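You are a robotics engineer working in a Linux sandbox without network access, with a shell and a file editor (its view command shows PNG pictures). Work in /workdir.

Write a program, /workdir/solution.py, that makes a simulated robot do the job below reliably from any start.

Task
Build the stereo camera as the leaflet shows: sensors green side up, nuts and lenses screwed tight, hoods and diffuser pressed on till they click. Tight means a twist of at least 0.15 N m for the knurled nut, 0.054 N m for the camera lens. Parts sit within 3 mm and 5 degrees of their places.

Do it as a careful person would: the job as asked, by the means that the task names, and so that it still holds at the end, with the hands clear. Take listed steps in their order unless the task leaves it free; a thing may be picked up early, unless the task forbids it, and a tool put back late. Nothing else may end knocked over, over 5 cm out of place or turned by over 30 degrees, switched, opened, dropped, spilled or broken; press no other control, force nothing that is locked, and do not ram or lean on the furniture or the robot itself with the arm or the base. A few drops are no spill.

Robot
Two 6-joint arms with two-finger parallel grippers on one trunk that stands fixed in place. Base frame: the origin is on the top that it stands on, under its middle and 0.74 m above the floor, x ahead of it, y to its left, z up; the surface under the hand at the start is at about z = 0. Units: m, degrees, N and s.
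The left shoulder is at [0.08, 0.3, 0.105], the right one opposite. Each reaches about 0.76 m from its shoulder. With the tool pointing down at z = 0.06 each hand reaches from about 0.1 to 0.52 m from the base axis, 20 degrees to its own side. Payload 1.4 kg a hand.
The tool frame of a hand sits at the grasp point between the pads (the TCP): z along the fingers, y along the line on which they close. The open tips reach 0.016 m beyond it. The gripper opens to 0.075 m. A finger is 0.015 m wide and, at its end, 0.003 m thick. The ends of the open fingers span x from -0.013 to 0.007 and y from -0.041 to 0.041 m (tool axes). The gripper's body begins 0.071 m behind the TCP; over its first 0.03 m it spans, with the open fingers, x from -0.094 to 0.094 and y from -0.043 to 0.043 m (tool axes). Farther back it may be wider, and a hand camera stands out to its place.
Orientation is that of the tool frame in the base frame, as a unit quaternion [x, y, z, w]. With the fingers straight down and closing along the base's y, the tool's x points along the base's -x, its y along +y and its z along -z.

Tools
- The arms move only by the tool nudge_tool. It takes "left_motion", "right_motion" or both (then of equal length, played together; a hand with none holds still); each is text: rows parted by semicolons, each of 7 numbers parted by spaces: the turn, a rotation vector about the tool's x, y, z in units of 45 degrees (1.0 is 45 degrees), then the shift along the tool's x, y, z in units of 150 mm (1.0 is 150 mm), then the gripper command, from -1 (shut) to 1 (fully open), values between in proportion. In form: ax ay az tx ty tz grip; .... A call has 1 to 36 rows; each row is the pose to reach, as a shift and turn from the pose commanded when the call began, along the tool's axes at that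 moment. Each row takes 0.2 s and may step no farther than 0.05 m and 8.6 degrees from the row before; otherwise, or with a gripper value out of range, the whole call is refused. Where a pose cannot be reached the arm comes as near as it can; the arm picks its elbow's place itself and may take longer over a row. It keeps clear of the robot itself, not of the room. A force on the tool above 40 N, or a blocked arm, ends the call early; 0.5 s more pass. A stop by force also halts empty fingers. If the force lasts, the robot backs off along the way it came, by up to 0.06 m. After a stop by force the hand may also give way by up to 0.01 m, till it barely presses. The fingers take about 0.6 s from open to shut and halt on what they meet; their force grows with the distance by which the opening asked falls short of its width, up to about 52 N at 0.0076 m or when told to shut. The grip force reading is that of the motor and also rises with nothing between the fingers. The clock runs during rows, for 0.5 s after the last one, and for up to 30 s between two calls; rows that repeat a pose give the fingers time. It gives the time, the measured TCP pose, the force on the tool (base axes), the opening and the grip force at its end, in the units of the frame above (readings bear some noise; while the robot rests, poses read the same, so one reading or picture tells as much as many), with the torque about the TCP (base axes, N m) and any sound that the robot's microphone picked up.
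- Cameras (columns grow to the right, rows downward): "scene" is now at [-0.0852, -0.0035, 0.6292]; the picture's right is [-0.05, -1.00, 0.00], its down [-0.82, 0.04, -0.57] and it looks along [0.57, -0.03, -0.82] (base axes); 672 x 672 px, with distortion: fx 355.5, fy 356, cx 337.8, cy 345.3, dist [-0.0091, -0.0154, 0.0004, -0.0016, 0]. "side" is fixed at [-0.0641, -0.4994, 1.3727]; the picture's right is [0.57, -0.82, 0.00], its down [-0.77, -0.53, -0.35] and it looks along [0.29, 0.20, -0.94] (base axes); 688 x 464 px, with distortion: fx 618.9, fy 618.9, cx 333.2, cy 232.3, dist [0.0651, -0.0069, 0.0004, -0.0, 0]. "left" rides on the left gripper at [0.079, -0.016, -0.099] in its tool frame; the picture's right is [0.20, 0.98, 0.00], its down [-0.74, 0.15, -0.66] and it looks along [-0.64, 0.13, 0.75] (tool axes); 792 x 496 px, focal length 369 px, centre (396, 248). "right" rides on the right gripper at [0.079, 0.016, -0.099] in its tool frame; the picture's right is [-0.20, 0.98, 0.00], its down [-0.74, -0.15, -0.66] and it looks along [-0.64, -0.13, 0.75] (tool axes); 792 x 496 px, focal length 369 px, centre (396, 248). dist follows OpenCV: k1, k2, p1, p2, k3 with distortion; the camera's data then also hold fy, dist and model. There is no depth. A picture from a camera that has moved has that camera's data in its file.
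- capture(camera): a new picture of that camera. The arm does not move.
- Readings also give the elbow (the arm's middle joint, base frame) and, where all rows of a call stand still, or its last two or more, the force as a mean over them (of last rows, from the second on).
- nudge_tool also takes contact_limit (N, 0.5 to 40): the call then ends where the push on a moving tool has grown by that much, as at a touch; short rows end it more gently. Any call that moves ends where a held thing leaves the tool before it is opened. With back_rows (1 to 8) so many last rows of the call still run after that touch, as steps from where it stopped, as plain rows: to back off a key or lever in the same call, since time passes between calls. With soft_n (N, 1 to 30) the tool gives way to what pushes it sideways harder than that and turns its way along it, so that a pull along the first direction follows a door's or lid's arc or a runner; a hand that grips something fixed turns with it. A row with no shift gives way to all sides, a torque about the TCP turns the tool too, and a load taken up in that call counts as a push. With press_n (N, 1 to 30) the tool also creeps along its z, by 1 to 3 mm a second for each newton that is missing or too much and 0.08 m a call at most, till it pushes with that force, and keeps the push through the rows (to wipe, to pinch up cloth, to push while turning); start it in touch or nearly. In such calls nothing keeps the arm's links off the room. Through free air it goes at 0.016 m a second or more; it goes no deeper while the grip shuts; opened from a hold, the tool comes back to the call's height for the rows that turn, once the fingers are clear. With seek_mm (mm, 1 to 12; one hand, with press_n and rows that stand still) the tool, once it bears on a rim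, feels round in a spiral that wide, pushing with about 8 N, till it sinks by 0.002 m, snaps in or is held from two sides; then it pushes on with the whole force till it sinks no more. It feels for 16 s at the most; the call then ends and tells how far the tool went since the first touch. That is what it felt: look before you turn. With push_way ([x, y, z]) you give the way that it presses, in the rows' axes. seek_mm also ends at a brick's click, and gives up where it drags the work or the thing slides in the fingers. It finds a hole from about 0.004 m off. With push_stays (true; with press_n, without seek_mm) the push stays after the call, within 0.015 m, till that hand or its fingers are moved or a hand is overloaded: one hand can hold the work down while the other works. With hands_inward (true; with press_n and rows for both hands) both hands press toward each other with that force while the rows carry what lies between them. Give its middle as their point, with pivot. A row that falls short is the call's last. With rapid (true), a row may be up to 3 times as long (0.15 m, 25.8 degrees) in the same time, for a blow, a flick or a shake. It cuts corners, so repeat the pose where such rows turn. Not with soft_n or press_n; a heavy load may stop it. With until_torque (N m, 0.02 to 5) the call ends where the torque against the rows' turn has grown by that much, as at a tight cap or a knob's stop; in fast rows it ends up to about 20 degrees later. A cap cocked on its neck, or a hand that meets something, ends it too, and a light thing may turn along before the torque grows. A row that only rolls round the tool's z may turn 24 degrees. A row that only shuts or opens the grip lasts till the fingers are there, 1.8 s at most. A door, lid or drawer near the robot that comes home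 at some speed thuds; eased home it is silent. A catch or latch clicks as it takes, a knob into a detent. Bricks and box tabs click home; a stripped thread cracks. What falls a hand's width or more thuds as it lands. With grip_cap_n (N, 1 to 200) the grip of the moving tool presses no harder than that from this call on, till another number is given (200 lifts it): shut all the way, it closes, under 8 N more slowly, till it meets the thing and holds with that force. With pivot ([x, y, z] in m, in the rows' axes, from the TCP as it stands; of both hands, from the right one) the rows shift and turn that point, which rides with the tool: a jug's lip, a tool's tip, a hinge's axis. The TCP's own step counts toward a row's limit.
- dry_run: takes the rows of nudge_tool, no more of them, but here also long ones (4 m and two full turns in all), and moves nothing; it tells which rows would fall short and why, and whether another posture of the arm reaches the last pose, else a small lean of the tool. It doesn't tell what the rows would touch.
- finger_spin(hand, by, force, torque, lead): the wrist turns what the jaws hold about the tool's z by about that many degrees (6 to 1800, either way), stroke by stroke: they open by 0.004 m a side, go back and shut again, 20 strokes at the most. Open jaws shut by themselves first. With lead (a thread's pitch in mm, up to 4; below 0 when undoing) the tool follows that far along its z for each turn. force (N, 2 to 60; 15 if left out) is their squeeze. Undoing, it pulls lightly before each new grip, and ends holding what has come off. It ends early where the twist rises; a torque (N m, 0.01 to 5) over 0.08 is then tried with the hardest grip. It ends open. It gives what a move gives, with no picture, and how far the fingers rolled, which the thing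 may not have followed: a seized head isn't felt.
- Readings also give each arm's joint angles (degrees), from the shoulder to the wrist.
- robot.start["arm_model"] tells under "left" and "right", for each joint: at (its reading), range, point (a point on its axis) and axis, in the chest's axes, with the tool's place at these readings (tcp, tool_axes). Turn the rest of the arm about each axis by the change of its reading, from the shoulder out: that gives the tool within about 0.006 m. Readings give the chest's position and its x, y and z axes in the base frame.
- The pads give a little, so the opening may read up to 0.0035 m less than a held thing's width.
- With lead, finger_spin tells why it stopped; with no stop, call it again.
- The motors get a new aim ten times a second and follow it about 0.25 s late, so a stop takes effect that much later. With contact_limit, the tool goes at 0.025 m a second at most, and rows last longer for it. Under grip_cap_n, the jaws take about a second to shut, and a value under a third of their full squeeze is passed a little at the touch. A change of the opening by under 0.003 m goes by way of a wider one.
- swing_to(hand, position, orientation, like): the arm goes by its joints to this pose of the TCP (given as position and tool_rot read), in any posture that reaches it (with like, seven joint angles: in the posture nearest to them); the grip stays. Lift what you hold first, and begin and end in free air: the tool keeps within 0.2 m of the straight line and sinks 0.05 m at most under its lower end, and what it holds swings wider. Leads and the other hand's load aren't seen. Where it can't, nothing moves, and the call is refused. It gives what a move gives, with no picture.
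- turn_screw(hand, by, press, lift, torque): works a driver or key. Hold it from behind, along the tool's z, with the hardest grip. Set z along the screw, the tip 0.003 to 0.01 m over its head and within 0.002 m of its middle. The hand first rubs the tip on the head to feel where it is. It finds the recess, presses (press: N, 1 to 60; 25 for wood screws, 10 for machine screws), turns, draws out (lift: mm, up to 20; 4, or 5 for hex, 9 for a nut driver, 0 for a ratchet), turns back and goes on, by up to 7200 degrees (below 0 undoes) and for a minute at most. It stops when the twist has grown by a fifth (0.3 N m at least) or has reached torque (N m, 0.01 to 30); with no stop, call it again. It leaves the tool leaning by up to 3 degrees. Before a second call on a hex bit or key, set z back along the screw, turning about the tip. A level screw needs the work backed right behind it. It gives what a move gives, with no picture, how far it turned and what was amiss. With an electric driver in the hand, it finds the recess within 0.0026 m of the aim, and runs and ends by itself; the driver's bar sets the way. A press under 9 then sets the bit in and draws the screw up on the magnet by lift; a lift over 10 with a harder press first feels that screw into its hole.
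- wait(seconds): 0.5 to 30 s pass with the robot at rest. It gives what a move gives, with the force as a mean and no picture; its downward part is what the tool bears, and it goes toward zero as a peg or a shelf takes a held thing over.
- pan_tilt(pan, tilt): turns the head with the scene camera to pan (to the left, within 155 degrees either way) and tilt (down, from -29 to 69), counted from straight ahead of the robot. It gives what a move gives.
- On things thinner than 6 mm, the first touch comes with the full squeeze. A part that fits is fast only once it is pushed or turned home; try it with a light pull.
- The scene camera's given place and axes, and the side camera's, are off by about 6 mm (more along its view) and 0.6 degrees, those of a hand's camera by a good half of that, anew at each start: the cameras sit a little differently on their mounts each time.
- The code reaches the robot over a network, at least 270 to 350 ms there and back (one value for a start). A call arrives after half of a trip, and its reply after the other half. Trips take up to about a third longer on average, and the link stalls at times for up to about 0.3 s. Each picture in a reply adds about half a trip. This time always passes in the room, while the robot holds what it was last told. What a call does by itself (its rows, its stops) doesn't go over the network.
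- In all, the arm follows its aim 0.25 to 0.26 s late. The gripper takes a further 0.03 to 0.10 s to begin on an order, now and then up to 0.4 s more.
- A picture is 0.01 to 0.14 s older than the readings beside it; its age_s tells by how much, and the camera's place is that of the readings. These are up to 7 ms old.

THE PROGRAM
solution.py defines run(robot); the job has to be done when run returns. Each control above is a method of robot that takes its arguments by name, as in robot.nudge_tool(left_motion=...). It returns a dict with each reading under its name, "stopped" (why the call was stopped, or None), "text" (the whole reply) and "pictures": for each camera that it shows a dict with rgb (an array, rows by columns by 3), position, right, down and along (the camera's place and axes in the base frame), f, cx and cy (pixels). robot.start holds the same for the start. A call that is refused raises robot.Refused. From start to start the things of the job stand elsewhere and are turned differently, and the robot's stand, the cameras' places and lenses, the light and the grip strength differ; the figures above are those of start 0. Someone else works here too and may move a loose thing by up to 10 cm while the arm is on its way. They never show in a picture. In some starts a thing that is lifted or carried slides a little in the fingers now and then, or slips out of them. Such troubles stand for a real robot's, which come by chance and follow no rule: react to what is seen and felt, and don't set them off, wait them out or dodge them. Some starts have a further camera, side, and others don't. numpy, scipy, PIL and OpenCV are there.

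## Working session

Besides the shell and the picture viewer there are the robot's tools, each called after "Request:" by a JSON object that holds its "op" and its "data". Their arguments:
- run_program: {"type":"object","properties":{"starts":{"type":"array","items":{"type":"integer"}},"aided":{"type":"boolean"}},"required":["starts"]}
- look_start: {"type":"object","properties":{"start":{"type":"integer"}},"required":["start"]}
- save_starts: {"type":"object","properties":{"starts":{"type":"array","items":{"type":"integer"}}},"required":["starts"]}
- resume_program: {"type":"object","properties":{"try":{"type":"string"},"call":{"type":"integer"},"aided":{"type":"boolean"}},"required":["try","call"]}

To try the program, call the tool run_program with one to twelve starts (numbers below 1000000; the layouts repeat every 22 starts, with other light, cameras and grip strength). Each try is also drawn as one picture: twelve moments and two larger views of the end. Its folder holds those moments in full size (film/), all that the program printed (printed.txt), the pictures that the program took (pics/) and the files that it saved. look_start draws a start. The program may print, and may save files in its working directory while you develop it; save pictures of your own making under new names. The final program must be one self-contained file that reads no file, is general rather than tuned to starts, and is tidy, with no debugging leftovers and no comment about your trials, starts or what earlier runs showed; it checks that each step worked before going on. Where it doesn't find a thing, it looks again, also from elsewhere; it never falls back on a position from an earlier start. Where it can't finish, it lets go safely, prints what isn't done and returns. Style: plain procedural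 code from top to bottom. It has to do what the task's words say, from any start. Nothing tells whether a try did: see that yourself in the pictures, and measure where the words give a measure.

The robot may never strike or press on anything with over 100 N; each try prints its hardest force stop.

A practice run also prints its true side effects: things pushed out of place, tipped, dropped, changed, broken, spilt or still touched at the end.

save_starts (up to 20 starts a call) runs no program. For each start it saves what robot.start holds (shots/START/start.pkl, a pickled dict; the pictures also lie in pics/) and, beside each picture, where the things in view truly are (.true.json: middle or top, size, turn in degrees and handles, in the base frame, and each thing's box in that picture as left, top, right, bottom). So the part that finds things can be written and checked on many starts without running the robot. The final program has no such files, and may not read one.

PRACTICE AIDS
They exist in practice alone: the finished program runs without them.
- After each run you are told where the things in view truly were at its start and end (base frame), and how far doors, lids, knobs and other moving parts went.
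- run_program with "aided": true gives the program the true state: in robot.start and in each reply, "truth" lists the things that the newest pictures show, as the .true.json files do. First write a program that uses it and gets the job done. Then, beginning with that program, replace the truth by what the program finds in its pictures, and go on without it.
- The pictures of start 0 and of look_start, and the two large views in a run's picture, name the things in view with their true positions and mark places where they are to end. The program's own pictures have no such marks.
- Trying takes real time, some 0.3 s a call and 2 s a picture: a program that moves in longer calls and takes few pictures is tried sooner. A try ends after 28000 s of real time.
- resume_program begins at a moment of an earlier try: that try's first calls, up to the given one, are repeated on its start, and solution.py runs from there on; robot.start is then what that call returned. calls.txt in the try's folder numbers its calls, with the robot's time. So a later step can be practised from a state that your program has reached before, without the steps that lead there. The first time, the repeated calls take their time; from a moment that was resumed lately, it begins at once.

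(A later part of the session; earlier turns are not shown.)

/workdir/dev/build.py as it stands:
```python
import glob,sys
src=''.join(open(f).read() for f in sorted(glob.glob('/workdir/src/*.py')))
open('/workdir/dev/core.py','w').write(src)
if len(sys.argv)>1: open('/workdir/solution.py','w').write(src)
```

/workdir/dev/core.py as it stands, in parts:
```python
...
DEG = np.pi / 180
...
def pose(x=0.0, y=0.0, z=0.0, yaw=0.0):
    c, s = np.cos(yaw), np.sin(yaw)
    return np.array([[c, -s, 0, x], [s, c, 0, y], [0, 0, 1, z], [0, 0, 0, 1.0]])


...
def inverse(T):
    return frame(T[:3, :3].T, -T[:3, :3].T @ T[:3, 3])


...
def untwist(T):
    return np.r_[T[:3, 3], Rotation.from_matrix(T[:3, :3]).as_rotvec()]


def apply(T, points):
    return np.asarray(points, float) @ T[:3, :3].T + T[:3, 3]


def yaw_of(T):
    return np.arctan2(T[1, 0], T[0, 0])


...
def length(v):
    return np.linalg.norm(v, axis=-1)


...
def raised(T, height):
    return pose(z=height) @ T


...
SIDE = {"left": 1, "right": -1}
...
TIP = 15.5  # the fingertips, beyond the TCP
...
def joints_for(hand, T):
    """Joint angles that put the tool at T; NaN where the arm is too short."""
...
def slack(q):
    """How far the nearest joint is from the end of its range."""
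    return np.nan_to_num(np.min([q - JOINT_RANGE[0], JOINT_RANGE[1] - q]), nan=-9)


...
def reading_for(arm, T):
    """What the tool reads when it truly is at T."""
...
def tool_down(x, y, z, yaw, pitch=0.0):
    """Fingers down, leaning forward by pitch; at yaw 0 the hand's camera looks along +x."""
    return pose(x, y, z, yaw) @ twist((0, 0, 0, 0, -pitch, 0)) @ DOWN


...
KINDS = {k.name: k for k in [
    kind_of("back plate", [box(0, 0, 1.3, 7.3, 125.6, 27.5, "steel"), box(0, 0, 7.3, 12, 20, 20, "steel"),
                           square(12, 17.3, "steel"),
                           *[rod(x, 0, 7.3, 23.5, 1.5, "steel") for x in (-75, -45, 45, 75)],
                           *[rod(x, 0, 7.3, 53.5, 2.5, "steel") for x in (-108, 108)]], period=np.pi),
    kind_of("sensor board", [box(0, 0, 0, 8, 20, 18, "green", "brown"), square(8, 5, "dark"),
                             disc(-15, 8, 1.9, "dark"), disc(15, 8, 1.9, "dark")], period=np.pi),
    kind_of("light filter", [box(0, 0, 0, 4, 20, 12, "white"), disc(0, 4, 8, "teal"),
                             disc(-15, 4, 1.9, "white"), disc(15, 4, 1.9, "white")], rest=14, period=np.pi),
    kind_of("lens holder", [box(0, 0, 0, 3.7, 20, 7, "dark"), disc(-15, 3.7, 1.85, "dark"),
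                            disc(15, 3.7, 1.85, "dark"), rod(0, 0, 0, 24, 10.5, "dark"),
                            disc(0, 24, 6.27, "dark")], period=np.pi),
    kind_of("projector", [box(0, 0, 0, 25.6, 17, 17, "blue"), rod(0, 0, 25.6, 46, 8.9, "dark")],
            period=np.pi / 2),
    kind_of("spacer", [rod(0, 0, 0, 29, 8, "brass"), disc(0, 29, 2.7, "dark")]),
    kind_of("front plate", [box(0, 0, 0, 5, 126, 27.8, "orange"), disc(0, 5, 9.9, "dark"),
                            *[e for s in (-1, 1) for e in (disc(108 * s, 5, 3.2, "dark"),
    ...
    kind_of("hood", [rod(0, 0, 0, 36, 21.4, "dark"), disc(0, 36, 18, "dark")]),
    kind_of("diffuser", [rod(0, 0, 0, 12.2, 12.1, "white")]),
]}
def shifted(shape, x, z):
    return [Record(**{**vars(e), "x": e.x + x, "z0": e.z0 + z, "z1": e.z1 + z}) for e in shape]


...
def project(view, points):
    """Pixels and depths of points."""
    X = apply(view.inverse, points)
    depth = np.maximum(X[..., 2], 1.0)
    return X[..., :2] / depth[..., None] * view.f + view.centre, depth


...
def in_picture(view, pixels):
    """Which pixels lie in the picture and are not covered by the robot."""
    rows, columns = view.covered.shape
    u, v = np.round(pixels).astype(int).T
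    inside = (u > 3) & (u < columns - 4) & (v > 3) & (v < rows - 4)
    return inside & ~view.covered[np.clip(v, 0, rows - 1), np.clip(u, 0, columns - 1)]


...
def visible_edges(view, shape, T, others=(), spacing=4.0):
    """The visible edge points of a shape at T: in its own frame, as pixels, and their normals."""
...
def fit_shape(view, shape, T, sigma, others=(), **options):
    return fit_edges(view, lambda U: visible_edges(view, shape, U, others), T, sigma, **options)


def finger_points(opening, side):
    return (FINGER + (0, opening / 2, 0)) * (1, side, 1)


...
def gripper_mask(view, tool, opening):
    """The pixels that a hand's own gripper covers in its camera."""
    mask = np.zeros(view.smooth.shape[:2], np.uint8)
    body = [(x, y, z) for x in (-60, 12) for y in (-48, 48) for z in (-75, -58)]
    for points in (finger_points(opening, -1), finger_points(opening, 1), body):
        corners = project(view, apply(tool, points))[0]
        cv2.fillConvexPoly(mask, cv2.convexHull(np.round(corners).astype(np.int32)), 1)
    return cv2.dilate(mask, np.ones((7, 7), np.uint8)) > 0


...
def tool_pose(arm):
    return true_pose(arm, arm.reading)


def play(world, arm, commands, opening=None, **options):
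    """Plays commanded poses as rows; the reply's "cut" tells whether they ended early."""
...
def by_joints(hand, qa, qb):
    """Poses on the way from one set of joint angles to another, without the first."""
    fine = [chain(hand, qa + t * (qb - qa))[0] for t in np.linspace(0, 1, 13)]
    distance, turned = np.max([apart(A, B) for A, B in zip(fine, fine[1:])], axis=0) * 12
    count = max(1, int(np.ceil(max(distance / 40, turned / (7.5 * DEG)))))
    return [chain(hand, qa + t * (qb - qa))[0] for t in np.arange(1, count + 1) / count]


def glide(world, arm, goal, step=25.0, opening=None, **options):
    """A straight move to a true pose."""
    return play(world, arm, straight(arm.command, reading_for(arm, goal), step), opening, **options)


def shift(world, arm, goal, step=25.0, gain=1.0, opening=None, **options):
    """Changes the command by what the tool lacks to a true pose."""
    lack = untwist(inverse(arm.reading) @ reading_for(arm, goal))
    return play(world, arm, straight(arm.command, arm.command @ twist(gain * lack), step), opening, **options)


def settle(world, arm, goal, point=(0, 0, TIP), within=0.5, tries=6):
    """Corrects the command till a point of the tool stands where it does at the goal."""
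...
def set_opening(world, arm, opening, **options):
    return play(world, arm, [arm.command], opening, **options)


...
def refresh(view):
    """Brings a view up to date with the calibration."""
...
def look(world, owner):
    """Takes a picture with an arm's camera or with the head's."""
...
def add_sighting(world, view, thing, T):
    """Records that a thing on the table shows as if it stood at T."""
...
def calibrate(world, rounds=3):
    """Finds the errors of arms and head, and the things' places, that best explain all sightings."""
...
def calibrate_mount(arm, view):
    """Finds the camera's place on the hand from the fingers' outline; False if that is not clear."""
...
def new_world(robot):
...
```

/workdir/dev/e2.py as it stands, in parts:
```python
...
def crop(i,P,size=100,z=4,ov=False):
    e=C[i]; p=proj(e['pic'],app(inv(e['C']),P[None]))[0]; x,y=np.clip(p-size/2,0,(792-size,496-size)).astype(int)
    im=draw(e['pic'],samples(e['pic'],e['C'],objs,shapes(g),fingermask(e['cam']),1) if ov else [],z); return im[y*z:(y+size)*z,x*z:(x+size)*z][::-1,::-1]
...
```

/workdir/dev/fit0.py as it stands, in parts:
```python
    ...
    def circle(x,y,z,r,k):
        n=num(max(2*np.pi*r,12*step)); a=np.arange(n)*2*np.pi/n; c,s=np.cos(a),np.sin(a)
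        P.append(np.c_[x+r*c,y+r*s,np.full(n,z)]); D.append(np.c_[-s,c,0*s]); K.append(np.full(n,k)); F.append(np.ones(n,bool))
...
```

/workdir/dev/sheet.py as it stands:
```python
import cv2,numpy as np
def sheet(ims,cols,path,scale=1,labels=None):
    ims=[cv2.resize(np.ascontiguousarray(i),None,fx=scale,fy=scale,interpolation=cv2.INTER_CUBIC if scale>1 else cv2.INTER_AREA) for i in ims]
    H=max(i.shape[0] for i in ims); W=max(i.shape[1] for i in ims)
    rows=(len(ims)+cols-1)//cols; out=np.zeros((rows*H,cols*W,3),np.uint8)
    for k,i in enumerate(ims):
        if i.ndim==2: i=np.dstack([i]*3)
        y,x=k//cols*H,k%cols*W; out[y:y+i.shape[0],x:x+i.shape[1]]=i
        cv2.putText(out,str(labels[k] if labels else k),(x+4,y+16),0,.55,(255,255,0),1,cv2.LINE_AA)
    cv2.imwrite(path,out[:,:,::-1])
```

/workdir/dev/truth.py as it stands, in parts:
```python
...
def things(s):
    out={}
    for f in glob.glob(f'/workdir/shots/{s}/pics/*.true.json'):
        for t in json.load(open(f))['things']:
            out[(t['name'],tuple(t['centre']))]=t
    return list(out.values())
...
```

View /workdir/view/a.png

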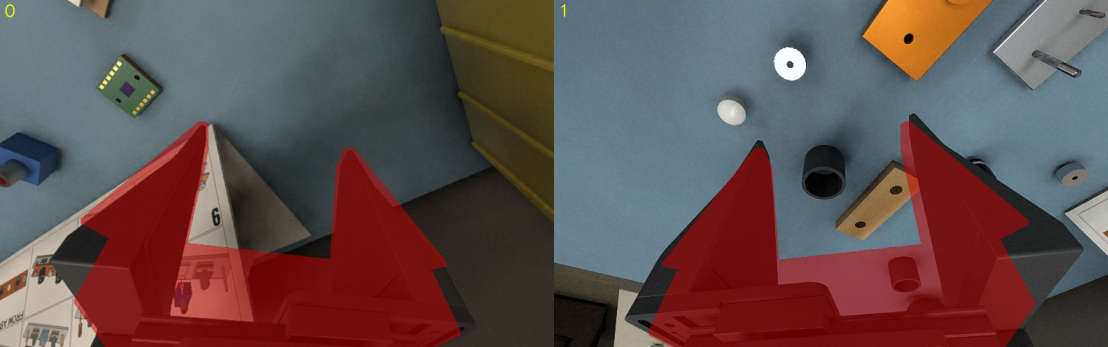

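```bash
cd /workdir/src; python - <<'E'
s=open('c_edges.py').read()
a=s.index('    body = [(x, y, z)'); b=s.index('        corners = project(view, apply(tool, points))')
s=s[:a]+'''    body = [(x, y, z) for x in (-45, 0) for y in (-50, 50) for z in (-85, -68)]
    for points in (*(np.vstack([finger_points(opening, side), [(x, side * (opening / 2 + 27), -64) for x in (-50, 7)]])
                     for side in (-1, 1)), body):
'''+s[b:]
open('c_edges.py','w').write(s)
E
cd ../dev; python build.py; cat > dv.py <<'E'
"""development helpers"""
import sys,pickle,copy,time,numpy as np,cv2
import core
from core import *
np.set_printoptions(precision=2,suppress=True,linewidth=190)
NAMES={'camera back plate':'back plate','sensor board':'sensor board','light filter':'light filter','lens holder':'lens holder','brass spacer':'spacer','blue projector':'projector','orange front plate':'front plate','knurled nut':'nut','camera lens':'lens','lens hood':'hood','diffuser':'diffuser'}
class Rec:
    def __init__(s,robot): s.r=robot; s.start=robot.start; s.Refused=robot.Refused; s.last=robot.start; s.truth=robot.start.get('truth'); s.n=0; s.log=[]; s.t=robot.start.get('time',0)
    def __getattr__(s,k):
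        f=getattr(s.r,k)
        def g(**kw):
            r=f(**kw); s.n+=1; s.last=r; s.t=r.get('time',s.t)
            if r.get('truth'): s.truth=r['truth']
            s.log.append((k,kw,dict(r)))
            extra={a:b for a,b in r.items() if a not in s.start and 'allow a turn' not in a and a not in('truth','pictures') and 'mean force' not in a}
            if r.get('stopped') or extra: print('   !!',s.n,k,r.get('stopped'),extra)
            return r
        return g
def tofile(): sys.stdout=open('out.txt','w',buffering=1)
def tlist(t): return t['things'] if isinstance(t,dict) else t
def tpose(t):
    k=KINDS[NAMES[t['name']]]; return k,pose(t['centre'][0]*1000,t['centre'][1]*1000,k.rest,t['yaw']*DEG)
def merge_truth(w,tr):
    for t in tlist(tr):
        if t['name'] not in NAMES: continue
        k,T=tpose(t)
        if not any(h.kind.name==k.name and length((h.spot.pose-T)[:2,3])<20 for h in w.things): w.things.append(Record(kind=k,spot=Record(pose=T),true=T))
def v6(T): v=untwist(T); return np.r_[v[:3],v[3:]/DEG]
def overlay(view,items,name,z=2,crop=None):
    im=cv2.resize(view.rgb,None,fx=z,fy=z,interpolation=cv2.INTER_CUBIC)
    for i,(shape,T) in enumerate(items):
        for x,y in visible_edges(view,shape,T,items[:i]+items[i+1:])[1]: cv2.circle(im,(int((x+.5)*z),int((y+.5)*z)),1,[(255,0,255),(0,255,0),(255,255,0)][i%3],-1)
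    if crop: im=im[crop[1]*z:crop[3]*z,crop[0]*z:crop[2]*z]
    cv2.imwrite(name+'.png',im[:,:,::-1])
def save(w,name):
    r=w.robot; w.robot=None; pickle.dump(w,open(name,'wb')); w.robot=r
def load(name,robot):
    w=pickle.load(open(name,'rb')); w.robot=robot; return w
def goj(w,a,T,**kw):
    q=joints_for(a.hand,reading_for(a,T)); assert slack(q)>0,(q/DEG)
    return play(w,a,by_joints(a.hand,joints_for(a.hand,a.command),q),**kw)
def refit(w,v,search=12):
    out=[]
    for h in sorted(w.things,key=lambda h:'plate' not in h.kind.name):
        if h.spot is None: continue
        px,d=project(v,h.spot.pose[None,:3,3]); big='plate' in h.kind.name
        if not big and (not in_picture(v,px)[0] or d[0]>450): continue
        if len(visible_edges(v,h.kind.shape,h.spot.pose)[0])<(100 if big else 15): continue
        sig=(10,10,5,2*DEG,2*DEG,4*DEG) if big else (10,10,1,.5*DEG,.5*DEG,4*DEG if h.kind.period else 1e-3)
        T,su,_=fit_shape(v,h.kind.shape,h.spot.pose,sig,search=search*(2 if big else 1),reaches=(8,6,4,3,2,2,1.5) if big else (4,3,2,1.5))
        out.append(f'{h.kind.name[:6]} {su:.2f}')
        if su>0.5:
            add_sighting(w,v,h,T)
            if big: calibrate(w); refresh(v)
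    if w.sightings: m=calibrate(w); refresh(v); print('  refit',out,'misfit',np.percentile(m,[50,90,100]))
E
cat > x1.py <<'E'
from dv import *
GR={'sensor board':(36,1.5),'light filter':(24,0.8),'lens holder':(21,10),'projector':(34,12),'spacer':(16,14),'front plate':(55.6,-3),'nut':(24,6),'lens':(28,19),'hood':(42.8,20),'diffuser':(24.2,3)}
SEAT={'sensor board':(60,7.3,23.5),'light filter':(60,15.3,23.5),'lens holder':(60,19.3,23.5),'projector':(0,7.3,12),'spacer':(108,7.3,54),'front plate':(0,36.3,54),'nut':(108,41.3,54),'lens':(60,37,43.3),'hood':(60,41.3,70),'diffuser':(0,41.3,53.3)}
def setup(robot):
    tofile(); R=Rec(robot); w=new_world(R); merge_truth(w,R.truth)
    for h,a in w.arms.items():
        s=SIDE[h]
        for i,(x,y,z,yaw,p) in enumerate([(300,200,150,-40,0),(330,80,150,-40,15),(300,150,130,-100,0),(380,150,130,10,10),(420,100,110,-90,0)]):
            goj(w,a,tool_down(x,y*s,z,yaw*s*DEG,p*DEG)); v=look(w,a); merge_truth(w,R.truth)
            if i==0: print('mount',calibrate_mount(a,v),(a.mount-a.given_mount)[:3,3]); refresh(v)
            refit(w,v,25 if i<2 else 12)
        park(w,a)
    for h,a in w.arms.items(): print(h,a.error[:10]/DEG,a.error[10:13],a.error[13:]/DEG)
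    for h in w.things: print(h.kind.name,h.spot.pose[:2,3],v6(inverse(h.true)@h.spot.pose))
    w.plate=[h for h in w.things if h.kind.name=='back plate'][0]; w.built=list(w.plate.kind.shape)
    return w
def up(w,a,z=110):
    T=tool_pose(a)
    if T[2,3]<z: glide(w,a,raised(T,z-T[2,3]))
def park(w,a): up(w,a); goj(w,a,tool_down(250,330*SIDE[a.hand],150,0))
def show(w,a,tag,goal):
    T=tool_pose(a); print(f'  {tag} n{w.robot.n} t{w.robot.t:.0f} tip off',apply(T,(0,0,TIP))-apply(goal,(0,0,TIP)),v6(T@inverse(goal))[3:],'cmd-read',(a.command-a.reading)[:3,3],'F',a.force,'open',a.opening)
def pick(w,a,h,yaw,cap=200,width=None):
    wd,tip=GR[h.kind.name]; wd=width or wd; rel=tool_down(0,0,tip+TIP,yaw)
    up(w,a); goj(w,a,raised(h.spot.pose@rel,110-rel[2,3]-h.kind.rest),opening=min(75,wd+22)); v=look(w,a); refit(w,v)
    glide(w,a,raised(h.spot.pose@rel,h.kind.height-tip+8)); v=look(w,a)
    T,su,_=fit_shape(v,h.kind.shape,h.spot.pose,(5,5,.5,.3*DEG,.3*DEG,3*DEG if h.kind.period else 1e-3),search=10); print(' close',h.kind.name,su,v6(inverse(h.spot.pose)@T))
    T=pose(*T[:2,3],h.kind.rest,yaw_of(T)); g=T@rel
    shift(w,a,raised(g,3)); settle(w,a,g,within=0.7); show(w,a,'at grasp',g)
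    set_opening(w,a,0,grip_cap_n=cap); show(w,a,'shut',g)
    a.inhand=inverse(tool_pose(a))@T; a.held=h; h.spot=None
    v=look(w,a); U,su,_=fit_shape(v,h.kind.shape,T,(2,2,.5,DEG,DEG,3*DEG if h.kind.period else 1e-3),search=6); print(' gripped',su,v6(inverse(T)@U)); a.inhand=inverse(v.tool)@U
    overlay(v,[(h.kind.shape,U)],f'g{w.robot.n}',crop=(200,50,600,330))
    up(w,a)
def measure(w,a,tag='',search=10):
    h=a.held; v=look(w,a); P=w.plate.spot.pose; U0=v.tool@a.inhand
    U,su,cov=fit_shape(v,h.kind.shape,U0,(1,1,.7,DEG,DEG,2*DEG if h.kind.period else 1e-3),search=6)
    Q,sp,cp=fit_shape(v,w.built,P,(4,4,1.5,.5*DEG,.5*DEG,1.5*DEG),[(h.kind.shape,U)],search=search)
    print(f'  {tag} n{w.robot.n} held {su:.2f}',v6(inverse(U0)@U),np.sqrt(np.diag(cov))[:3],f'plate {sp:.2f}',v6(inverse(P)@Q),' rel',v6(inverse(Q)@U))
    overlay(v,[(w.built,Q),(h.kind.shape,U)],f'm{w.robot.n}')
    return Q,inverse(v.tool)@U
def hover(w,a,side,flip,gap=4):
    h=a.held; x,z,top=SEAT[h.kind.name]; S=pose(side*x,0,z,flip); lift=top-z+gap
    g=w.plate.spot.pose@raised(S,lift)@inverse(a.inhand)
    goj(w,a,raised(g,max(20,110-g[2,3]))); glide(w,a,raised(g,3))
    for i in range(2):
        Q,ih=measure(w,a,'hover'); a.inhand=ih; g=Q@raised(S,lift)@inverse(ih); n=w.robot.n; ok=settle(w,a,g); show(w,a,f'settled {ok} {w.robot.n-n}',g)
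    return Q,S,g,lift
def release(w,a,side,S):
    h=a.held; set_opening(w,a,min(75,a.opening+14)); up(w,a); a.held=None
    w.built+=shifted(h.kind.shape,S[0,3],S[2,3])
def put(w,a,side,flip):
    Q,S,g,lift=hover(w,a,side,flip)
    for d in (3,6,9,lift-3,lift+1) if lift>12 else (3,6,lift+1):
        shift(w,a,raised(g,-d),step=4); show(w,a,f'down {d}',raised(g,-d))
    measure(w,a,'seated',0); release(w,a,side,S)
def options(w,h,side,yaws):
    out=[]; x,z,top=SEAT[h.kind.name]; wd,tip=GR[h.kind.name]
    for hand,a in w.arms.items():
        for yaw in yaws:
            for flip in (np.arange(0,360,(h.kind.period or 15*DEG)/DEG)*DEG):
                rel=tool_down(0,0,tip+TIP,yaw*DEG); A=h.spot.pose@rel; B=w.plate.spot.pose@pose(side*x,0,z,flip)@rel
                qs=[joints_for(hand,raised(T,112-T[2,3])) for T in (A,B)]
                out.append((min(slack(np.array(qs)),12*DEG)-.05*sum(abs(np.nan_to_num(q[5])) for q in qs),hand,yaw*DEG,flip))
    return max(out)
def do(w,name,side,yaws,fn=put,**kw):
    c=[(options(w,h,side,yaws),h) for h in w.things if h.kind.name==name and h.spot]; (s,hand,yaw,flip),h=max(c,key=lambda e:e[0]); a=w.arms[hand]
    print('==',name,side,hand,s/DEG,yaw/DEG,flip/DEG,'n',w.robot.n)
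    o=w.arms['left' if hand=='right' else 'right']
    if abs(o.reading[1,3])<300 or o.reading[0,3]>280: park(w,o)
    pick(w,a,h,yaw,**kw); fn(w,a,side,flip); save(w,f'w{w.robot.n}.pkl')
def run(robot):
    w=setup(robot); save(w,f'w{w.robot.n}.pkl')
    try:
        do(w,'sensor board',1,(0,180)); do(w,'sensor board',-1,(0,180))
        do(w,'light filter',1,(90,-90),width=40); do(w,'light filter',-1,(0,180))
    finally: pickle.dump(w.robot.log,open('log.pkl','wb'))
E
cat > /workdir/solution.py <<'E'
import sys; sys.path.insert(0,'/workdir/dev')
from x1 import run
E
```

```text
(no output)
```

Request:
{"op": "run_program", "data": {"starts": [13], "aided": true}}

```text
start 13: the program crashed; ended at 83 s after 54 calls; force stops 0; side effects: none; picture: runs/007_start13/film.png
truly, at the start (base frame, m): camera back plate middle [0.376, 0.136, 0.027], turned -93.0 degrees; sensor board middle [0.543, 0.423, 0.004], turned 53.0 degrees; light filter middle [0.329, 0.385, 0.016], turned -68.0 degrees; lens holder middle [0.244, 0.306, 0.012], turned -14.0 degrees; brass spacer middle [0.469, 0.31, 0.015], turned 29.0 degrees; light filter middle [0.356, 0.316, 0.016], turned -68.0 degrees; lens holder middle [0.31, 0.518, 0.012], turned -32.0 degrees; brass spacer middle [0.49, -0.074, 0.015], turned 149.0 degrees; blue projector middle [0.495, 0.258, 0.023], turned 61.0 degrees; orange front plate middle [0.276, 0.133, 0.019], turned -87.0 degrees; knurled nut middle [0.207, 0.133, 0.008], turned 87.0 degrees; camera lens middle [0.474, -0.028, 0.017], turned -144.0 degrees; lens hood middle [0.31, -0.272, 0.018], turned -125.0 degrees; knurled nut middle [0.44, -0.083, 0.008], turned 127.0 degrees; camera lens middle [0.247, -0.153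, 0.017], turned -40.0 degrees; lens hood middle [0.457, -0.182, 0.018], turned 127.0 degrees
truly, at the end (base frame, m): camera back plate middle [0.377, 0.136, 0.027], turned -93.0 degrees; sensor board middle [0.543, 0.423, 0.004], turned 53.0 degrees; light filter middle [0.329, 0.385, 0.016], turned -68.0 degrees; lens holder middle [0.244, 0.306, 0.012], turned -14.0 degrees; brass spacer middle [0.469, 0.31, 0.015], turned 29.0 degrees; sensor board middle [0.374, 0.076, 0.012], turned 87.0 degrees; light filter middle [0.356, 0.316, 0.016], turned -68.0 degrees; lens holder middle [0.31, 0.518, 0.012], turned -32.0 degrees; brass spacer middle [0.49, -0.074, 0.015], turned 149.0 degrees; blue projector middle [0.495, 0.258, 0.023], turned 61.0 degrees; orange front plate middle [0.276, 0.133, 0.019], turned -87.0 degrees; knurled nut middle [0.207, 0.133, 0.008], turned 87.0 degrees; camera lens middle [0.474, -0.028, 0.017], turned -144.0 degrees; lens hood middle [0.31, -0.272, 0.018], turned -125.0 degrees; knurled nut middle [0.44, -0.083, 0.008], turned 127.0 degrees; camera lens middle [0.247, -0.153, 0.017], turned -40.0 degrees
Traceback (most recent call last):
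  File "/workdir/dev/x1.py", line 75, in run
    do(w,'sensor board',1,(0,180)); do(w,'sensor board',-1,(0,180))
                                    ~~^^^^^^^^^^^^^^^^^^^^^^^^^^^^^
  File "/workdir/dev/x1.py", line 71, in do
    pick(w,a,h,yaw,**kw); fn(w,a,side,flip); save(w,f'w{w.robot.n}.pkl')
    ~~~~^^^^^^^^^^^^^^^^
  File "/workdir/dev/x1.py", line 25, in pick
    up(w,a); goj(w,a,raised(h.spot.pose@rel,110-rel[2,3]-h.kind.rest),opening=min(75,wd+22)); v=look(w,a); refit(w,v)
             ~~~^^^^^^^^^^^^^^^^^^^^^^^^^^^^^^^^^^^^^^^^^^^^^^^^^^^^^^^^^^^^^^^^^^^^^^^^^^^^
  File "/workdir/dev/dv.py", line 40, in goj
    q=joints_for(a.hand,reading_for(a,T)); assert slack(q)>0,(q/DEG)
                                                  ^^^^^^^^^^
AssertionError: [nan nan nan nan nan nan]
```

```bash
cd /workdir/runs/007_start13; cat out.txt; ls
```

```text
   !! 2 capture None {'taken': ''}
mount 0.9715909090909091 [0.24 1.33 0.4 ]
  refit ['back p 0.75', 'front  0.76', 'sensor 0.97', 'spacer 1.00', 'light  1.00', 'projec 0.95', 'lens 1.00'] misfit [0.34 0.86 1.03]
   !! 4 capture None {'taken': ''}
  refit ['back p 0.80', 'spacer 1.00', 'projec 0.91', 'lens 1.00', 'hood 0.91', 'nut 0.96', 'lens 0.97'] misfit [0.42 0.94 1.46]
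   !! 6 capture None {'taken': ''}
  refit ['back p 0.84', 'front  0.88', 'nut 0.90', 'lens 0.96'] misfit [0.41 1.32 3.99]
   !! 8 capture None {'taken': ''}
  refit ['back p 0.86', 'light  1.00', 'light  1.00', 'spacer 1.00', 'projec 0.97', 'lens 0.90'] misfit [0.7  1.46 3.08]
   !! 10 capture None {'taken': ''}
  refit ['back p 0.83', 'front  0.90', 'spacer 0.85', 'lens 0.95', 'nut 1.00', 'hood 0.93'] misfit [0.8  1.65 4.6 ]
   !! 14 capture None {'taken': ''}
mount 0.9659090909090909 [ 2.68  1.05 -3.38]
  refit ['front  0.84', 'light  0.93', 'spacer 0.97', 'lens 0.95', 'hood 0.98', 'nut 0.96', 'lens 0.85', 'hood 1.00'] misfit [0.74 1.6  4.61]
   !! 16 capture None {'taken': ''}
  refit ['back p 0.73', 'front  0.81', 'light  0.64', 'light  0.90', 'spacer 1.00', 'lens 0.88', 'nut 0.80', 'hood 0.99'] misfit [ 0.65  1.68 13.95]
   !! 18 capture None {'taken': ''}
  refit ['back p 0.66', 'front  0.87', 'spacer 1.00', 'nut 0.98', 'lens 0.87', 'nut 0.96', 'lens 0.84', 'hood 1.00'] misfit [ 0.65  1.75 14.05]
   !! 20 capture None {'taken': ''}
  refit ['spacer 0.95', 'lens 0.80', 'hood 0.99', 'nut 0.91', 'hood 0.99'] misfit [ 0.71  1.7  13.89]
   !! 22 capture None {'taken': ''}
  refit ['back p 0.85', 'spacer 0.95', 'nut 0.96', 'lens 0.76', 'nut 0.81'] misfit [ 0.7   1.67 13.9 ]
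left [-0.15 -0.32  0.74 -2.42  0.28  1.31  0.09  0.04  0.04  0.05] [-0.4  -1.48  1.45] [-0.09 -1.02 -0.01]
right [-0.54 -0.28 -0.41 -1.14  0.36  0.81  0.03  0.22  0.18  0.22] [0.4  1.48 2.63] [-0.29 -0.24 -0.05]
back plate [382.73 134.5 ] [ 1.14  6.8   0.    0.    0.   -0.57]
sensor board [550.31 420.08] [ 2.07 -7.6   0.    0.    0.    0.  ]
light filter [335.21 385.06] [2.27 5.78 0.   0.   0.   0.  ]
lens holder [244. 306.] [0. 0. 0. 0. 0. 0.]
spacer [476.33 307.96] [ 5.42 -5.34  0.    0.    0.    0.  ]
light filter [363.12 315.15] [3.45 6.28 0.   0.   0.   0.  ]
lens holder [310. 518.] [0. 0. 0. 0. 0. 0.]
spacer [495.44 -76.07] [-5.73 -1.03  0.    0.    0.    0.  ]
projector [502.42 256.  ] [ 1.85 -7.46  0.    0.    0.    0.  ]
front plate [282.02 132.52] [ 0.79  5.99  0.    0.    0.   -0.08]
nut [212.67 132.63] [-0.08 -5.69  0.    0.    0.    0.  ]
lens [479.29 -29.97] [-3.12  4.7   0.    0.    0.    0.  ]
hood [ 312.85 -274.15] [0.13 3.56 0.   0.   0.   0.  ]
nut [444.41 -85.41] [-4.57 -2.07  0.    0.    0.    0.  ]
lens [ 251.06 -154.06] [3.8 1.8 0.  0.  0.  0. ]
hood [ 461.35 -184.96] [-4.99 -1.69  0.    0.    0.    0.  ]
sensor board [161. 414.] [0. 0. 0. 0. 0. 0.]
== sensor board 1 left 0.4721471161756101 180.0 180.0 n 23
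   !! 25 capture None {'taken': ''}
  refit ['lens h 0.42', 'sensor 0.91'] misfit [ 0.69  1.66 13.9 ]
   !! 27 capture None {'taken': ''}
 close sensor board 0.8333333333333334 [ 0.37  0.09 -0.45  0.09 -0.1  -0.7 ]
  at grasp n29 t49 tip off [ 0.38 -0.43  0.68] [-0.05  0.21  0.08] cmd-read [ 0.85 -0.74 -1.29] F [-0.1  0.6  0.3] open 58.0
  shut n30 t51 tip off [ 0.26 -0.83  0.35] [-0.37  0.22  0.08] cmd-read [ 0.95 -0.44 -0.99] F [0.4 0.2 1.1] open 35.4
   !! 31 capture None {'taken': ''}
 gripped 0.8169014084507042 [-0.51  0.79 -0.31  0.27  0.01 -0.01]
   !! 35 capture None {'taken': ''}
  hover n35 held 0.78 [-0.14 -0.06 -0.2  -0.34  0.11  0.17] [0.2  0.1  0.28] plate 0.87 [-1.58  0.21 -2.05  0.31 -0.88  0.05]  rel [  61.63    1.35   33.04   -0.92   -0.17 -179.69]
  settled True 3 n38 t64 tip off [ 0.15 -0.13 -0.38] [-0.18 -0.41 -0.14] cmd-read [-0.52  0.15  4.08] F [-0.1 -1.  -0.9] open 35.4
   !! 39 capture None {'taken': ''}
  hover n39 held 0.82 [ 0.03 -0.04  0.02 -0.04 -0.05  0.03] [0.19 0.11 0.26] plate 0.77 [-0.06  0.62 -1.09 -0.05  0.33  0.34]  rel [ 57.86  -0.29  27.86  -2.11  -1.12 179.51]
  settled True 5 n44 t69 tip off [-0.37  0.25  0.17] [ 0.15  0.34 -0.06] cmd-read [ 2.63 -1.44  1.51] F [ 0.4  0.4 -0.6] open 35.4
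  down 3 n45 t70 tip off [-0.41  0.46  0.11] [0.05 0.1  0.42] cmd-read [ 3.08 -1.89  1.39] F [ 1.1 -1.4 -0.1] open 35.4
  down 6 n46 t71 tip off [-0.59  0.36  1.13] [-0.03  0.02  0.26] cmd-read [ 3.74 -2.3   0.27] F [ 0.6  0.3 -0.4] open 35.4
  down 9 n47 t72 tip off [-0.39  0.61  0.54] [-0.03  0.02  0.18] cmd-read [ 4.21 -2.94 -0.26] F [-0.7  0.1  0. ] open 35.4
  down 17.2 n48 t74 tip off [-0.1   0.65  0.46] [ 0.06  0.1  -0.23] cmd-read [ 4.48 -3.61 -0.7 ] F [-1.1 -0.5 -0.4] open 35.4
  down 21.2 n49 t75 tip off [0.05 0.23 2.15] [ 0.29 -0.15 -0.06] cmd-read [ 4.56 -3.81 -2.86] F [ 0.5 -0.1  2.8] open 35.4
   !! 50 capture None {'taken': ''}
  seated n50 held 0.77 [-0.11 -0.07 -0.11 -0.07  0.09  0.05] [0.2  0.12 0.27] plate 0.78 [ 0.09  0.95 -0.96 -0.02  0.    0.28]  rel [ 59.49   0.46   8.23   0.74  -0.21 179.95]
== sensor board -1 right -515.6620156177408 180.0 180.0 n 52
calls.txt
film
film.png
g31.png
log.pkl
m35.png
m39.png
m50.png
out.txt
pics
printed.txt
solution.py
w23.pkl
w52.pkl
```

View /workdir/runs/007_start13/m39.png

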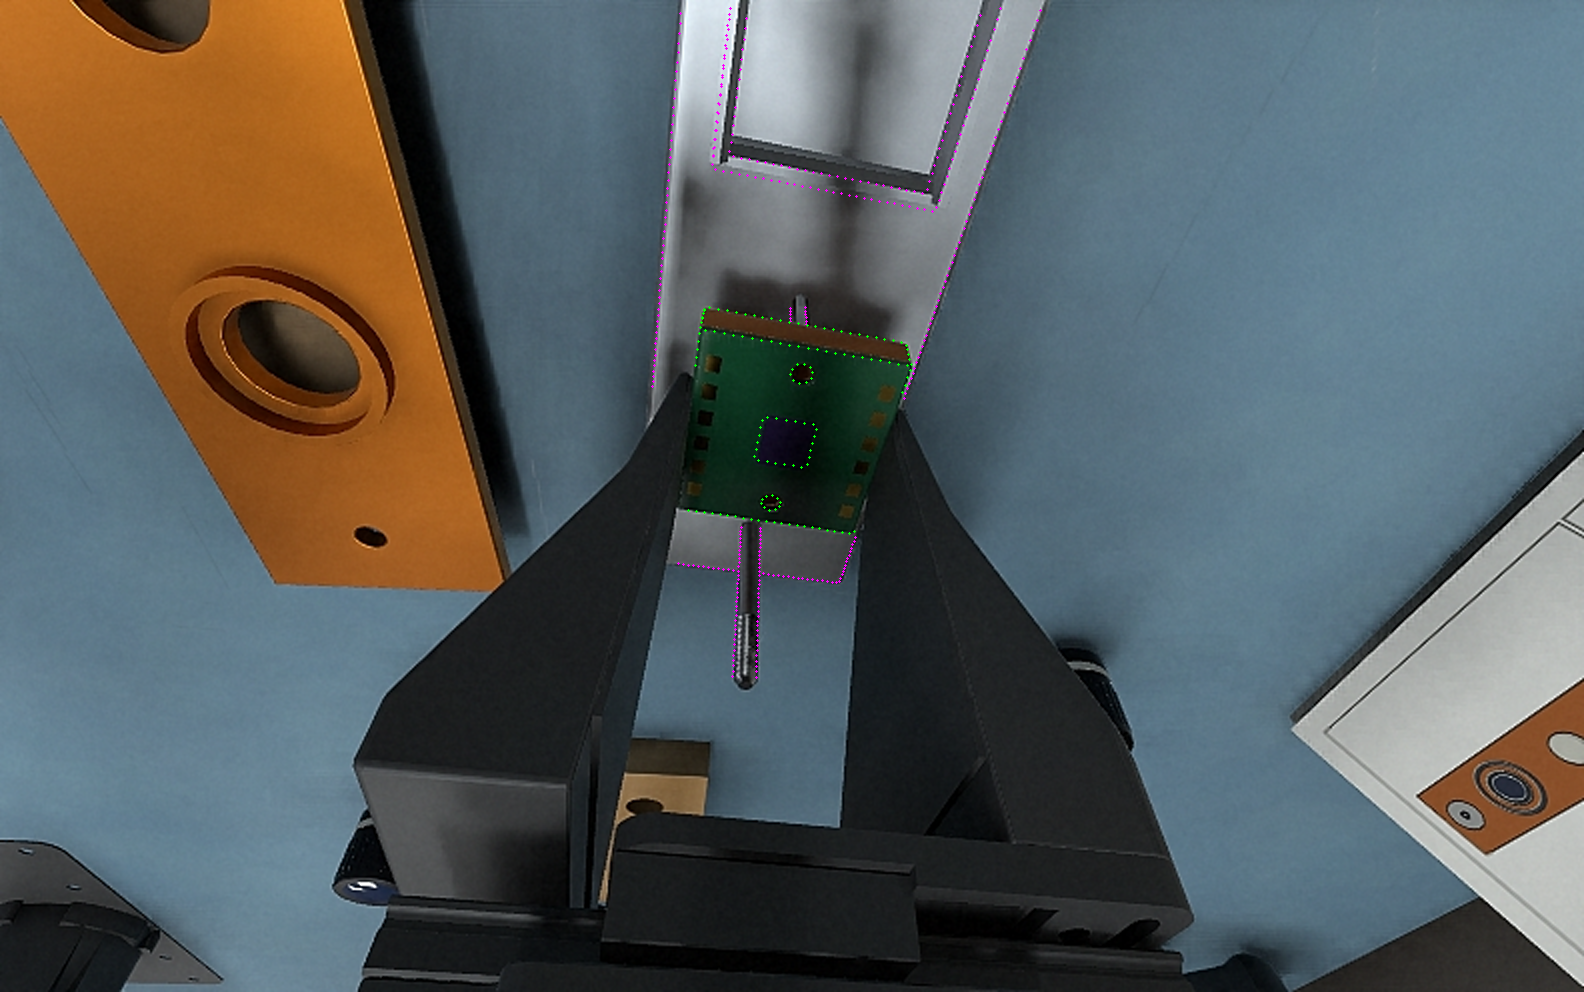

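```bash
cd /workdir/dev; sed -i "s/if a not in s.start and/if a not in s.start and a!='taken' and/" dv.py
python - <<'E'
s=open('x1.py').read()
a=s.index('SEAT='); b=s.index('def setup')
s=s[:a]+"SEAT={'sensor board':(60,8,24),'light filter':(60,16,24),'lens holder':(60,20,24),'projector':(0,8,12),'spacer':(108,8,54),'front plate':(0,37,54),'nut':(108,42,54),'lens':(60,37,44),'hood':(60,42,70),'diffuser':(0,42,54)}\n"+s[b:]
s=s.replace("raised(T,112-T[2,3])) for T in (A,B)]","raised(T,102-T[2,3])) for T in (A,B)]").replace('110-','100-').replace('z=110','z=100')
open('x1.py','w').write(s)
E
cat > x2.py <<'E'
from x1 import *
def run(robot):
    tofile(); R=Rec(robot); R.n=52; w=load('/workdir/runs/007_start13/w52.pkl',R)
    try:
        do(w,'light filter',1,(0,180)); do(w,'lens holder',1,(0,180)); do(w,'projector',0,(0,90,180,-90))
        do(w,'spacer',-1,range(0,360,30)); do(w,'spacer',1,range(0,360,30)); do(w,'front plate',0,(0,180))
    finally: pickle.dump(w.robot.log,open('log.pkl','wb'))
E
sed -i 's/x1/x2/' ../solution.py; tail -3 ../runs/007_start13/calls.txt | cut -c1-200
```

```text
52 78.3 s nudge_tool
53 79.3 s nudge_tool
54 82.7 s nudge_tool
```

Request:
{"op": "resume_program", "data": {"try": "007_start13", "call": 52, "aided": true}}

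```text
start 13: the program crashed; ended at 209 s after 111 calls; force stops 1, the hardest at 42 N; side effects: none; picture: runs/008_start13/film.png
truly, at the start (base frame, m): camera back plate middle [0.376, 0.136, 0.027], turned -93.0 degrees; sensor board middle [0.543, 0.423, 0.004], turned 53.0 degrees; light filter middle [0.329, 0.385, 0.016], turned -68.0 degrees; lens holder middle [0.244, 0.306, 0.012], turned -14.0 degrees; brass spacer middle [0.469, 0.31, 0.015], turned 29.0 degrees; light filter middle [0.356, 0.316, 0.016], turned -68.0 degrees; lens holder middle [0.31, 0.518, 0.012], turned -32.0 degrees; brass spacer middle [0.49, -0.074, 0.015], turned 149.0 degrees; blue projector middle [0.495, 0.258, 0.023], turned 61.0 degrees; orange front plate middle [0.276, 0.133, 0.019], turned -87.0 degrees; knurled nut middle [0.207, 0.133, 0.008], turned 87.0 degrees; camera lens middle [0.474, -0.028, 0.017], turned -144.0 degrees; lens hood middle [0.31, -0.272, 0.018], turned -125.0 degrees; knurled nut middle [0.44, -0.083, 0.008], turned 127.0 degrees; camera lens middle [0.247, -0.153, 0.017], turned -40.0 degrees; lens hood middle [0.457, -0.182, 0.018], turned 127.0 degrees
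truly, at the end (base frame, m): camera back plate middle [0.377, 0.136, 0.027], turned -93.0 degrees; sensor board middle [0.543, 0.423, 0.004], turned 53.0 degrees; light filter middle [0.329, 0.385, 0.016], turned -68.0 degrees; lens holder middle [0.374, 0.075, 0.032], turned -93.0 degrees; brass spacer middle [0.32, 0.251, 0.007], turned -84.0 degrees; sensor board middle [0.374, 0.076, 0.012], turned 87.0 degrees; light filter middle [0.373, 0.075, 0.018], turned -93.0 degrees; lens holder middle [0.31, 0.518, 0.012], turned -32.0 degrees; brass spacer middle [0.49, -0.074, 0.015], turned 149.0 degrees; blue projector middle [0.377, 0.135, 0.031], turned 177.0 degrees; orange front plate middle [0.276, 0.133, 0.019], turned -87.0 degrees; knurled nut middle [0.207, 0.133, 0.008], turned 87.0 degrees; camera lens middle [0.474, -0.028, 0.017], turned -144.0 degrees; lens hood middle [0.31, -0.272, 0.018], turned -125.0 degrees; knurled nut middle [0.44, -0.083, 0.008], turned 127.0 degrees; camera lens middle [0.247, -0.153, 0.017], turned -40.0 degrees
Traceback (most recent call last):
  File "/workdir/dev/x2.py", line 6, in run
    do(w,'spacer',-1,range(0,360,30)); do(w,'spacer',1,range(0,360,30)); do(w,'front plate',0,(0,180))
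                                       ~~^^^^^^^^^^^^^^^^^^^^^^^^^^^^^^
  File "/workdir/dev/x1.py", line 71, in do
    pick(w,a,h,yaw,**kw); fn(w,a,side,flip); save(w,f'w{w.robot.n}.pkl')
    ~~~~^^^^^^^^^^^^^^^^
  File "/workdir/dev/x1.py", line 25, in pick
    up(w,a); goj(w,a,raised(h.spot.pose@rel,100-rel[2,3]-h.kind.rest),opening=min(75,wd+22)); v=look(w,a); refit(w,v)
             ~~~^^^^^^^^^^^^^^^^^^^^^^^^^^^^^^^^^^^^^^^^^^^^^^^^^^^^^^^^^^^^^^^^^^^^^^^^^^^^
  File "/workdir/dev/dv.py", line 40, in goj
    q=joints_for(a.hand,reading_for(a,T)); assert slack(q)>0,(q/DEG)
                                                  ^^^^^^^^^^
AssertionError: [ 32.16  50.1  -51.58   1.94  -0.04 116.63]
```

```bash
cd /workdir/runs/008_start13; cut -c1-210 out.txt | grep -v "down [369] "; ls; cd /workdir/dev; cat > sh.py <<'E'
import sys,cv2
from sheet import sheet
d=sys.argv[1]; cols=int(sys.argv[2]); sc=float(sys.argv[3]); fs=sys.argv[4:]
ims=[cv2.imread(f'{d}/{f}')[:,:,::-1] for f in fs]
ims=[i[60:760,380:1200] if i.shape[1]==1584 else i for i in ims]
sheet(ims,cols,'/workdir/view/a.png',sc,fs)
E
```

```text
== light filter 1 left 1.3422786557819577 0.0 0.0 n 52
  refit ['back p 0.88', 'front  0.91', 'sensor 0.98', 'spacer 0.98', 'light  0.99', 'nut 0.98', 'lens 0.88'] misfit [ 0.77  1.79 13.93]
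 close light filter 1.0 [ 0.    0.03  0.24  0.03 -0.1  -0.2 ]
  at grasp n62 t89 tip off [ 0.5  -0.16 -0.69] [-0.11 -0.05 -0.01] cmd-read [ 0.75 -0.14  2.25] F [0.3 0.3 0.4] open 46.4
  shut n63 t90 tip off [ 0.45 -0.34  0.84] [ 0.01 -0.28 -0.1 ] cmd-read [0.85 0.06 0.75] F [-0.3  0.   0.8] open 22.9
 gripped 1.0 [-0.21  0.91  0.62  0.19 -0.06  0.03]
  hover n68 held 0.99 [-0.18 -0.02  0.26  0.06  0.06  0.1 ] [0.22 0.08 0.31] plate 0.81 [ 0.12  0.86 -2.39  0.07 -0.6   0.21]  rel [60.06 -0.31 36.43  0.31  0.37 -0.06]
  settled False 6 n74 t102 tip off [ 0.02  0.5  -1.14] [-0.01  0.29 -0.07] cmd-read [ 0.82 -1.52  0.55] F [ 0.  -0.4  0.7] open 22.9
  hover n75 held 1.00 [-0.13 -0.01  0.17  0.04  0.25 -0.04] [0.22 0.08 0.31] plate 0.82 [ 0.11  1.21 -2.27  0.16 -0.26  0.44]  rel [58.98  0.17 27.51 -0.35 -0.21 -0.38]
  settled False 6 n81 t109 tip off [ 0.04 -0.1   1.1 ] [-0.13  0.02 -0.01] cmd-read [ 2.33 -2.53 -1.01] F [0.1 0.  0.7] open 22.9
  down 13 n84 t112 tip off [-0.78 -0.22  2.18] [ 0.02  0.02 -0.01] cmd-read [ 3.95 -2.72 -4.97] F [-0.4  0.4  3.2] open 22.9
  seated n85 held 0.92 [-0.13 -0.01  0.17  0.36 -0.23 -0.01] [0.22 0.08 0.31] plate 0.85 [ 1.19  1.22 -1.68  0.26 -0.1   0.21]  rel [58.88  0.3  17.26  0.25 -0.37  0.14]
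== lens holder 1 left 3.8074580441733645 0.0 0.0 n 87
  refit ['back p 0.87', 'front  0.95', 'light  1.00', 'lens h 0.96', 'spacer 0.98', 'lens h 0.97', 'spacer 0.79', 'projec 0.82', 'nut 0.95', 'lens 0.98'] misfit [ 0.8   1.83 14.07]
 close lens holder 0.9202898550724637 [ 0.09 -0.21 -0.24  0.08 -0.11 -0.29]
  at grasp n94 t124 tip off [ 0.2  -0.04 -0.91] [-0.11  0.15  0.05] cmd-read [-0.32 -2.37 -1.24] F [-0.1  1.3  0.1] open 42.9
  shut n95 t126 tip off [-0.59 -0.85 -1.42] [-0.01  0.13 -0.06] cmd-read [ 0.48 -1.57 -0.74] F [-0.1  0.8  0.8] open 19.7
 gripped 0.9714285714285714 [ 0.42 -0.98 -0.06  0.08 -0.34 -0.49]
  hover n100 held 0.94 [ 0.01  0.12 -0.1   0.28  0.12  0.59] [0.15 0.1  0.25] plate 0.80 [ 0.36  0.64 -1.8   0.09 -0.47  0.18]  rel [59.86 -0.29 35.51  0.4   0.26  0.65]
  settled True 5 n105 t138 tip off [ 0.17 -0.05  0.27] [ 0.28  0.03 -0.05] cmd-read [ 1.51 -1.4   0.84] F [-1.4  0.5 -0.8] open 19.7
  hover n106 held 0.91 [-0.01  0.02  0.03  0.04  0.    0.11] [0.15 0.1  0.26] plate 0.87 [ 0.52  0.76 -2.37 -0.   -0.38  0.41]  rel [59.89  0.62 29.3   0.01  0.04 -0.15]
  settled True 1 n107 t139 tip off [-0.12  0.26  0.68] [-0.06 -0.    0.07] cmd-read [ 1.59 -1.65  0.36] F [ 1.4 -0.9  0.9] open 19.7
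  seated n111 held 0.92 [ 0.07 -0.11 -0.1  -0.29 -0.04 -0.44] [0.15 0.09 0.25] plate 0.86 [ 0.3   1.18 -2.07  0.06 -0.28  0.43]  rel [59.29  0.34 21.35 -0.36 -0.27 -0.4 ]
== projector 0 left -1.766390754634301 180.0 270.0 n 113
  refit ['back p 0.87', 'front  0.90', 'spacer 0.93', 'projec 0.91', 'nut 1.00', 'nut 0.53'] misfit [ 0.74  1.68 14.02]
 close projector 0.882051282051282 [ 0.61  0.49  0.68  0.18  0.37 -0.9 ]
  at grasp n120 t154 tip off [-0.08  0.25 -0.07] [ 0.15 -0.12  0.04] cmd-read [ 0.33 -0.94 -3.23] F [ 1.  -0.3  0.2] open 55.7
  shut n121 t155 tip off [-0.94 -0.24 -1.4 ] [ 0.15  0.14 -0.22] cmd-read [ 1.13 -0.44 -1.93] F [0.5 0.7 0.8] open 33.099999999999994
 gripped 0.825 [-0.77 -0.24  0.71 -0.11  1.01 -0.07]
  hover n126 held 0.82 [ 0.37  0.13  0.89  0.2   0.27 -0.08] [0.13 0.13 0.27] plate 0.86 [ 1.23 -1.    0.56 -0.27  0.46  0.1 ]  rel [ -1.92   1.56  19.99   0.97   0.09 -90.23]
  settled True 3 n129 t166 tip off [-0.43 -0.21  0.1 ] [ 0.03  0.07 -0.03] cmd-read [ 1.04 -1.61  1.71] F [-0.5  0.5 -1.2] open 33.099999999999994
  hover n130 held 0.79 [-0.07 -0.08 -0.12 -0.11  0.01 -0.15] [0.14 0.13 0.28] plate 0.84 [ 0.98 -1.46  0.75 -0.31  0.52  0.05]  rel [  0.58   0.32  16.08   0.05   0.08 -90.16]
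  settled True 0 n130 t166 tip off [ 0.07 -0.39 -0.21] [ 0.07  0.02 -0.12] cmd-read [ 1.04 -1.61  1.71] F [-0.5  0.5 -1.2] open 33.099999999999994
  seated n134 held 0.79 [-0.15  0.06  0.67 -0.09  0.88  0.18] [0.14 0.14 0.28] plate 0.82 [ 1.02 -0.88  0.7   0.02  0.32  0.1 ]  rel [ -0.01   0.29   9.78   0.33   0.96 -89.96]
== spacer -1 left 2.235832958248423 239.99999999999997 209.99999999999997 n 136
  refit ['back p 0.94', 'front  0.95', 'spacer 0.94', 'nut 1.00', 'lens 0.42'] misfit [ 0.71  1.67 14.02]
 close spacer 0.9506172839506173 [ 0.04  0.02 -0.06  0.01 -0.11 -0.  ]
  at grasp n144 t183 tip off [ 0.49  0.06 -0.03] [0.14 0.07 0.01] cmd-read [-0.54 -0.75 -2.31] F [ 0.  -0.4  0. ] open 38.0
  shut n145 t185 tip off [ 0.31 -0.29 -0.23] [-0.11 -0.    0.  ] cmd-read [-0.34 -0.45 -2.11] F [-0.4  0.9  0.4] open 13.899999999999999
 gripped 0.8888888888888888 [ 0.88 -0.49  0.05  0.02 -0.21  0.  ]
  hover n150 held 1.00 [ 0.01  0.22  0.3  -0.02  0.27 -0.  ] [0.08 0.19 0.33] plate 0.77 [ 1.27 -1.03  0.43  0.09 -0.05  0.03]  rel [-110.5     0.07   59.21    0.07   -0.37 -150.04]
  settled True 2 n152 t194 tip off [-0.36 -0.29 -0.1 ] [-0.03  0.22 -0.04] cmd-read [ 1.08 -1.75  2.25] F [ 0.9  1.6 -0.4] open 13.899999999999999
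  hover n153 held 1.00 [ 0.01  0.01  0.07 -0.09 -0.02  0.  ] [0.07 0.19 0.33] plate 0.74 [ 1.62 -1.18  0.32  0.09 -0.04  0.03]  rel [-107.9    -0.34   58.08    0.09   -0.15 -150.08]
  settled True 0 n153 t194 tip off [-0.23  0.06  0.05] [ 0.01  0.14 -0.03] cmd-read [ 1.08 -1.75  2.25] F [ 0.9  1.6 -0.4] open 13.899999999999999
  down 47 n157 t200 tip off [-0.12 -0.46 41.18] [-0.48 -2.71  0.1 ] cmd-read [ -0.66   1.11 -45.05] F [ 0.   0.8 24.3] open 13.899999999999999
   !! 158 nudge_tool stopped in row 12 (left hand): the force on the tool passed its limit at 42 N (the readings are from after the stop); the commanded pose is now the measured one {'stops so far': '1, the har
  down 51 n158 t203 tip off [-6.05  0.81 47.23] [-0.44 -1.92  0.09] cmd-read [0. 0. 0.] F [-0.8 -0.1  0.4] open 13.899999999999999
  seated n159 held 0.98 [ 0.05 -0.06  0.02  0.21 -0.21  0.  ] [0.08 0.19 0.33] plate 0.80 [ 0.82 -0.42 -0.01  0.14  0.01  0.  ]  rel [-106.92   -2.58   53.85    1.51    3.06 -149.91]
   !! 160 nudge_tool None {'stops so far': '1, the hardest at 42 N'}
   !! 161 nudge_tool None {'stops so far': '1, the hardest at 42 N'}
== spacer 1 right -15.560031286238644 0.0 59.99999999999999 n 161
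   !! 162 nudge_tool None {'stops so far': '1, the hardest at 42 N'}
   !! 163 nudge_tool None {'stops so far': '1, the hardest at 42 N'}
calls.txt
film
film.png
g122.png
g146.png
g64.png
g96.png
log.pkl
m100.png
m106.png
m111.png
m126.png
m130.png
m134.png
m150.png
m153.png
m159.png
m68.png
m75.png
m85.png
out.txt
pics
printed.txt
solution.py
w113.pkl
w136.pkl
w161.pkl
w87.pkl
```

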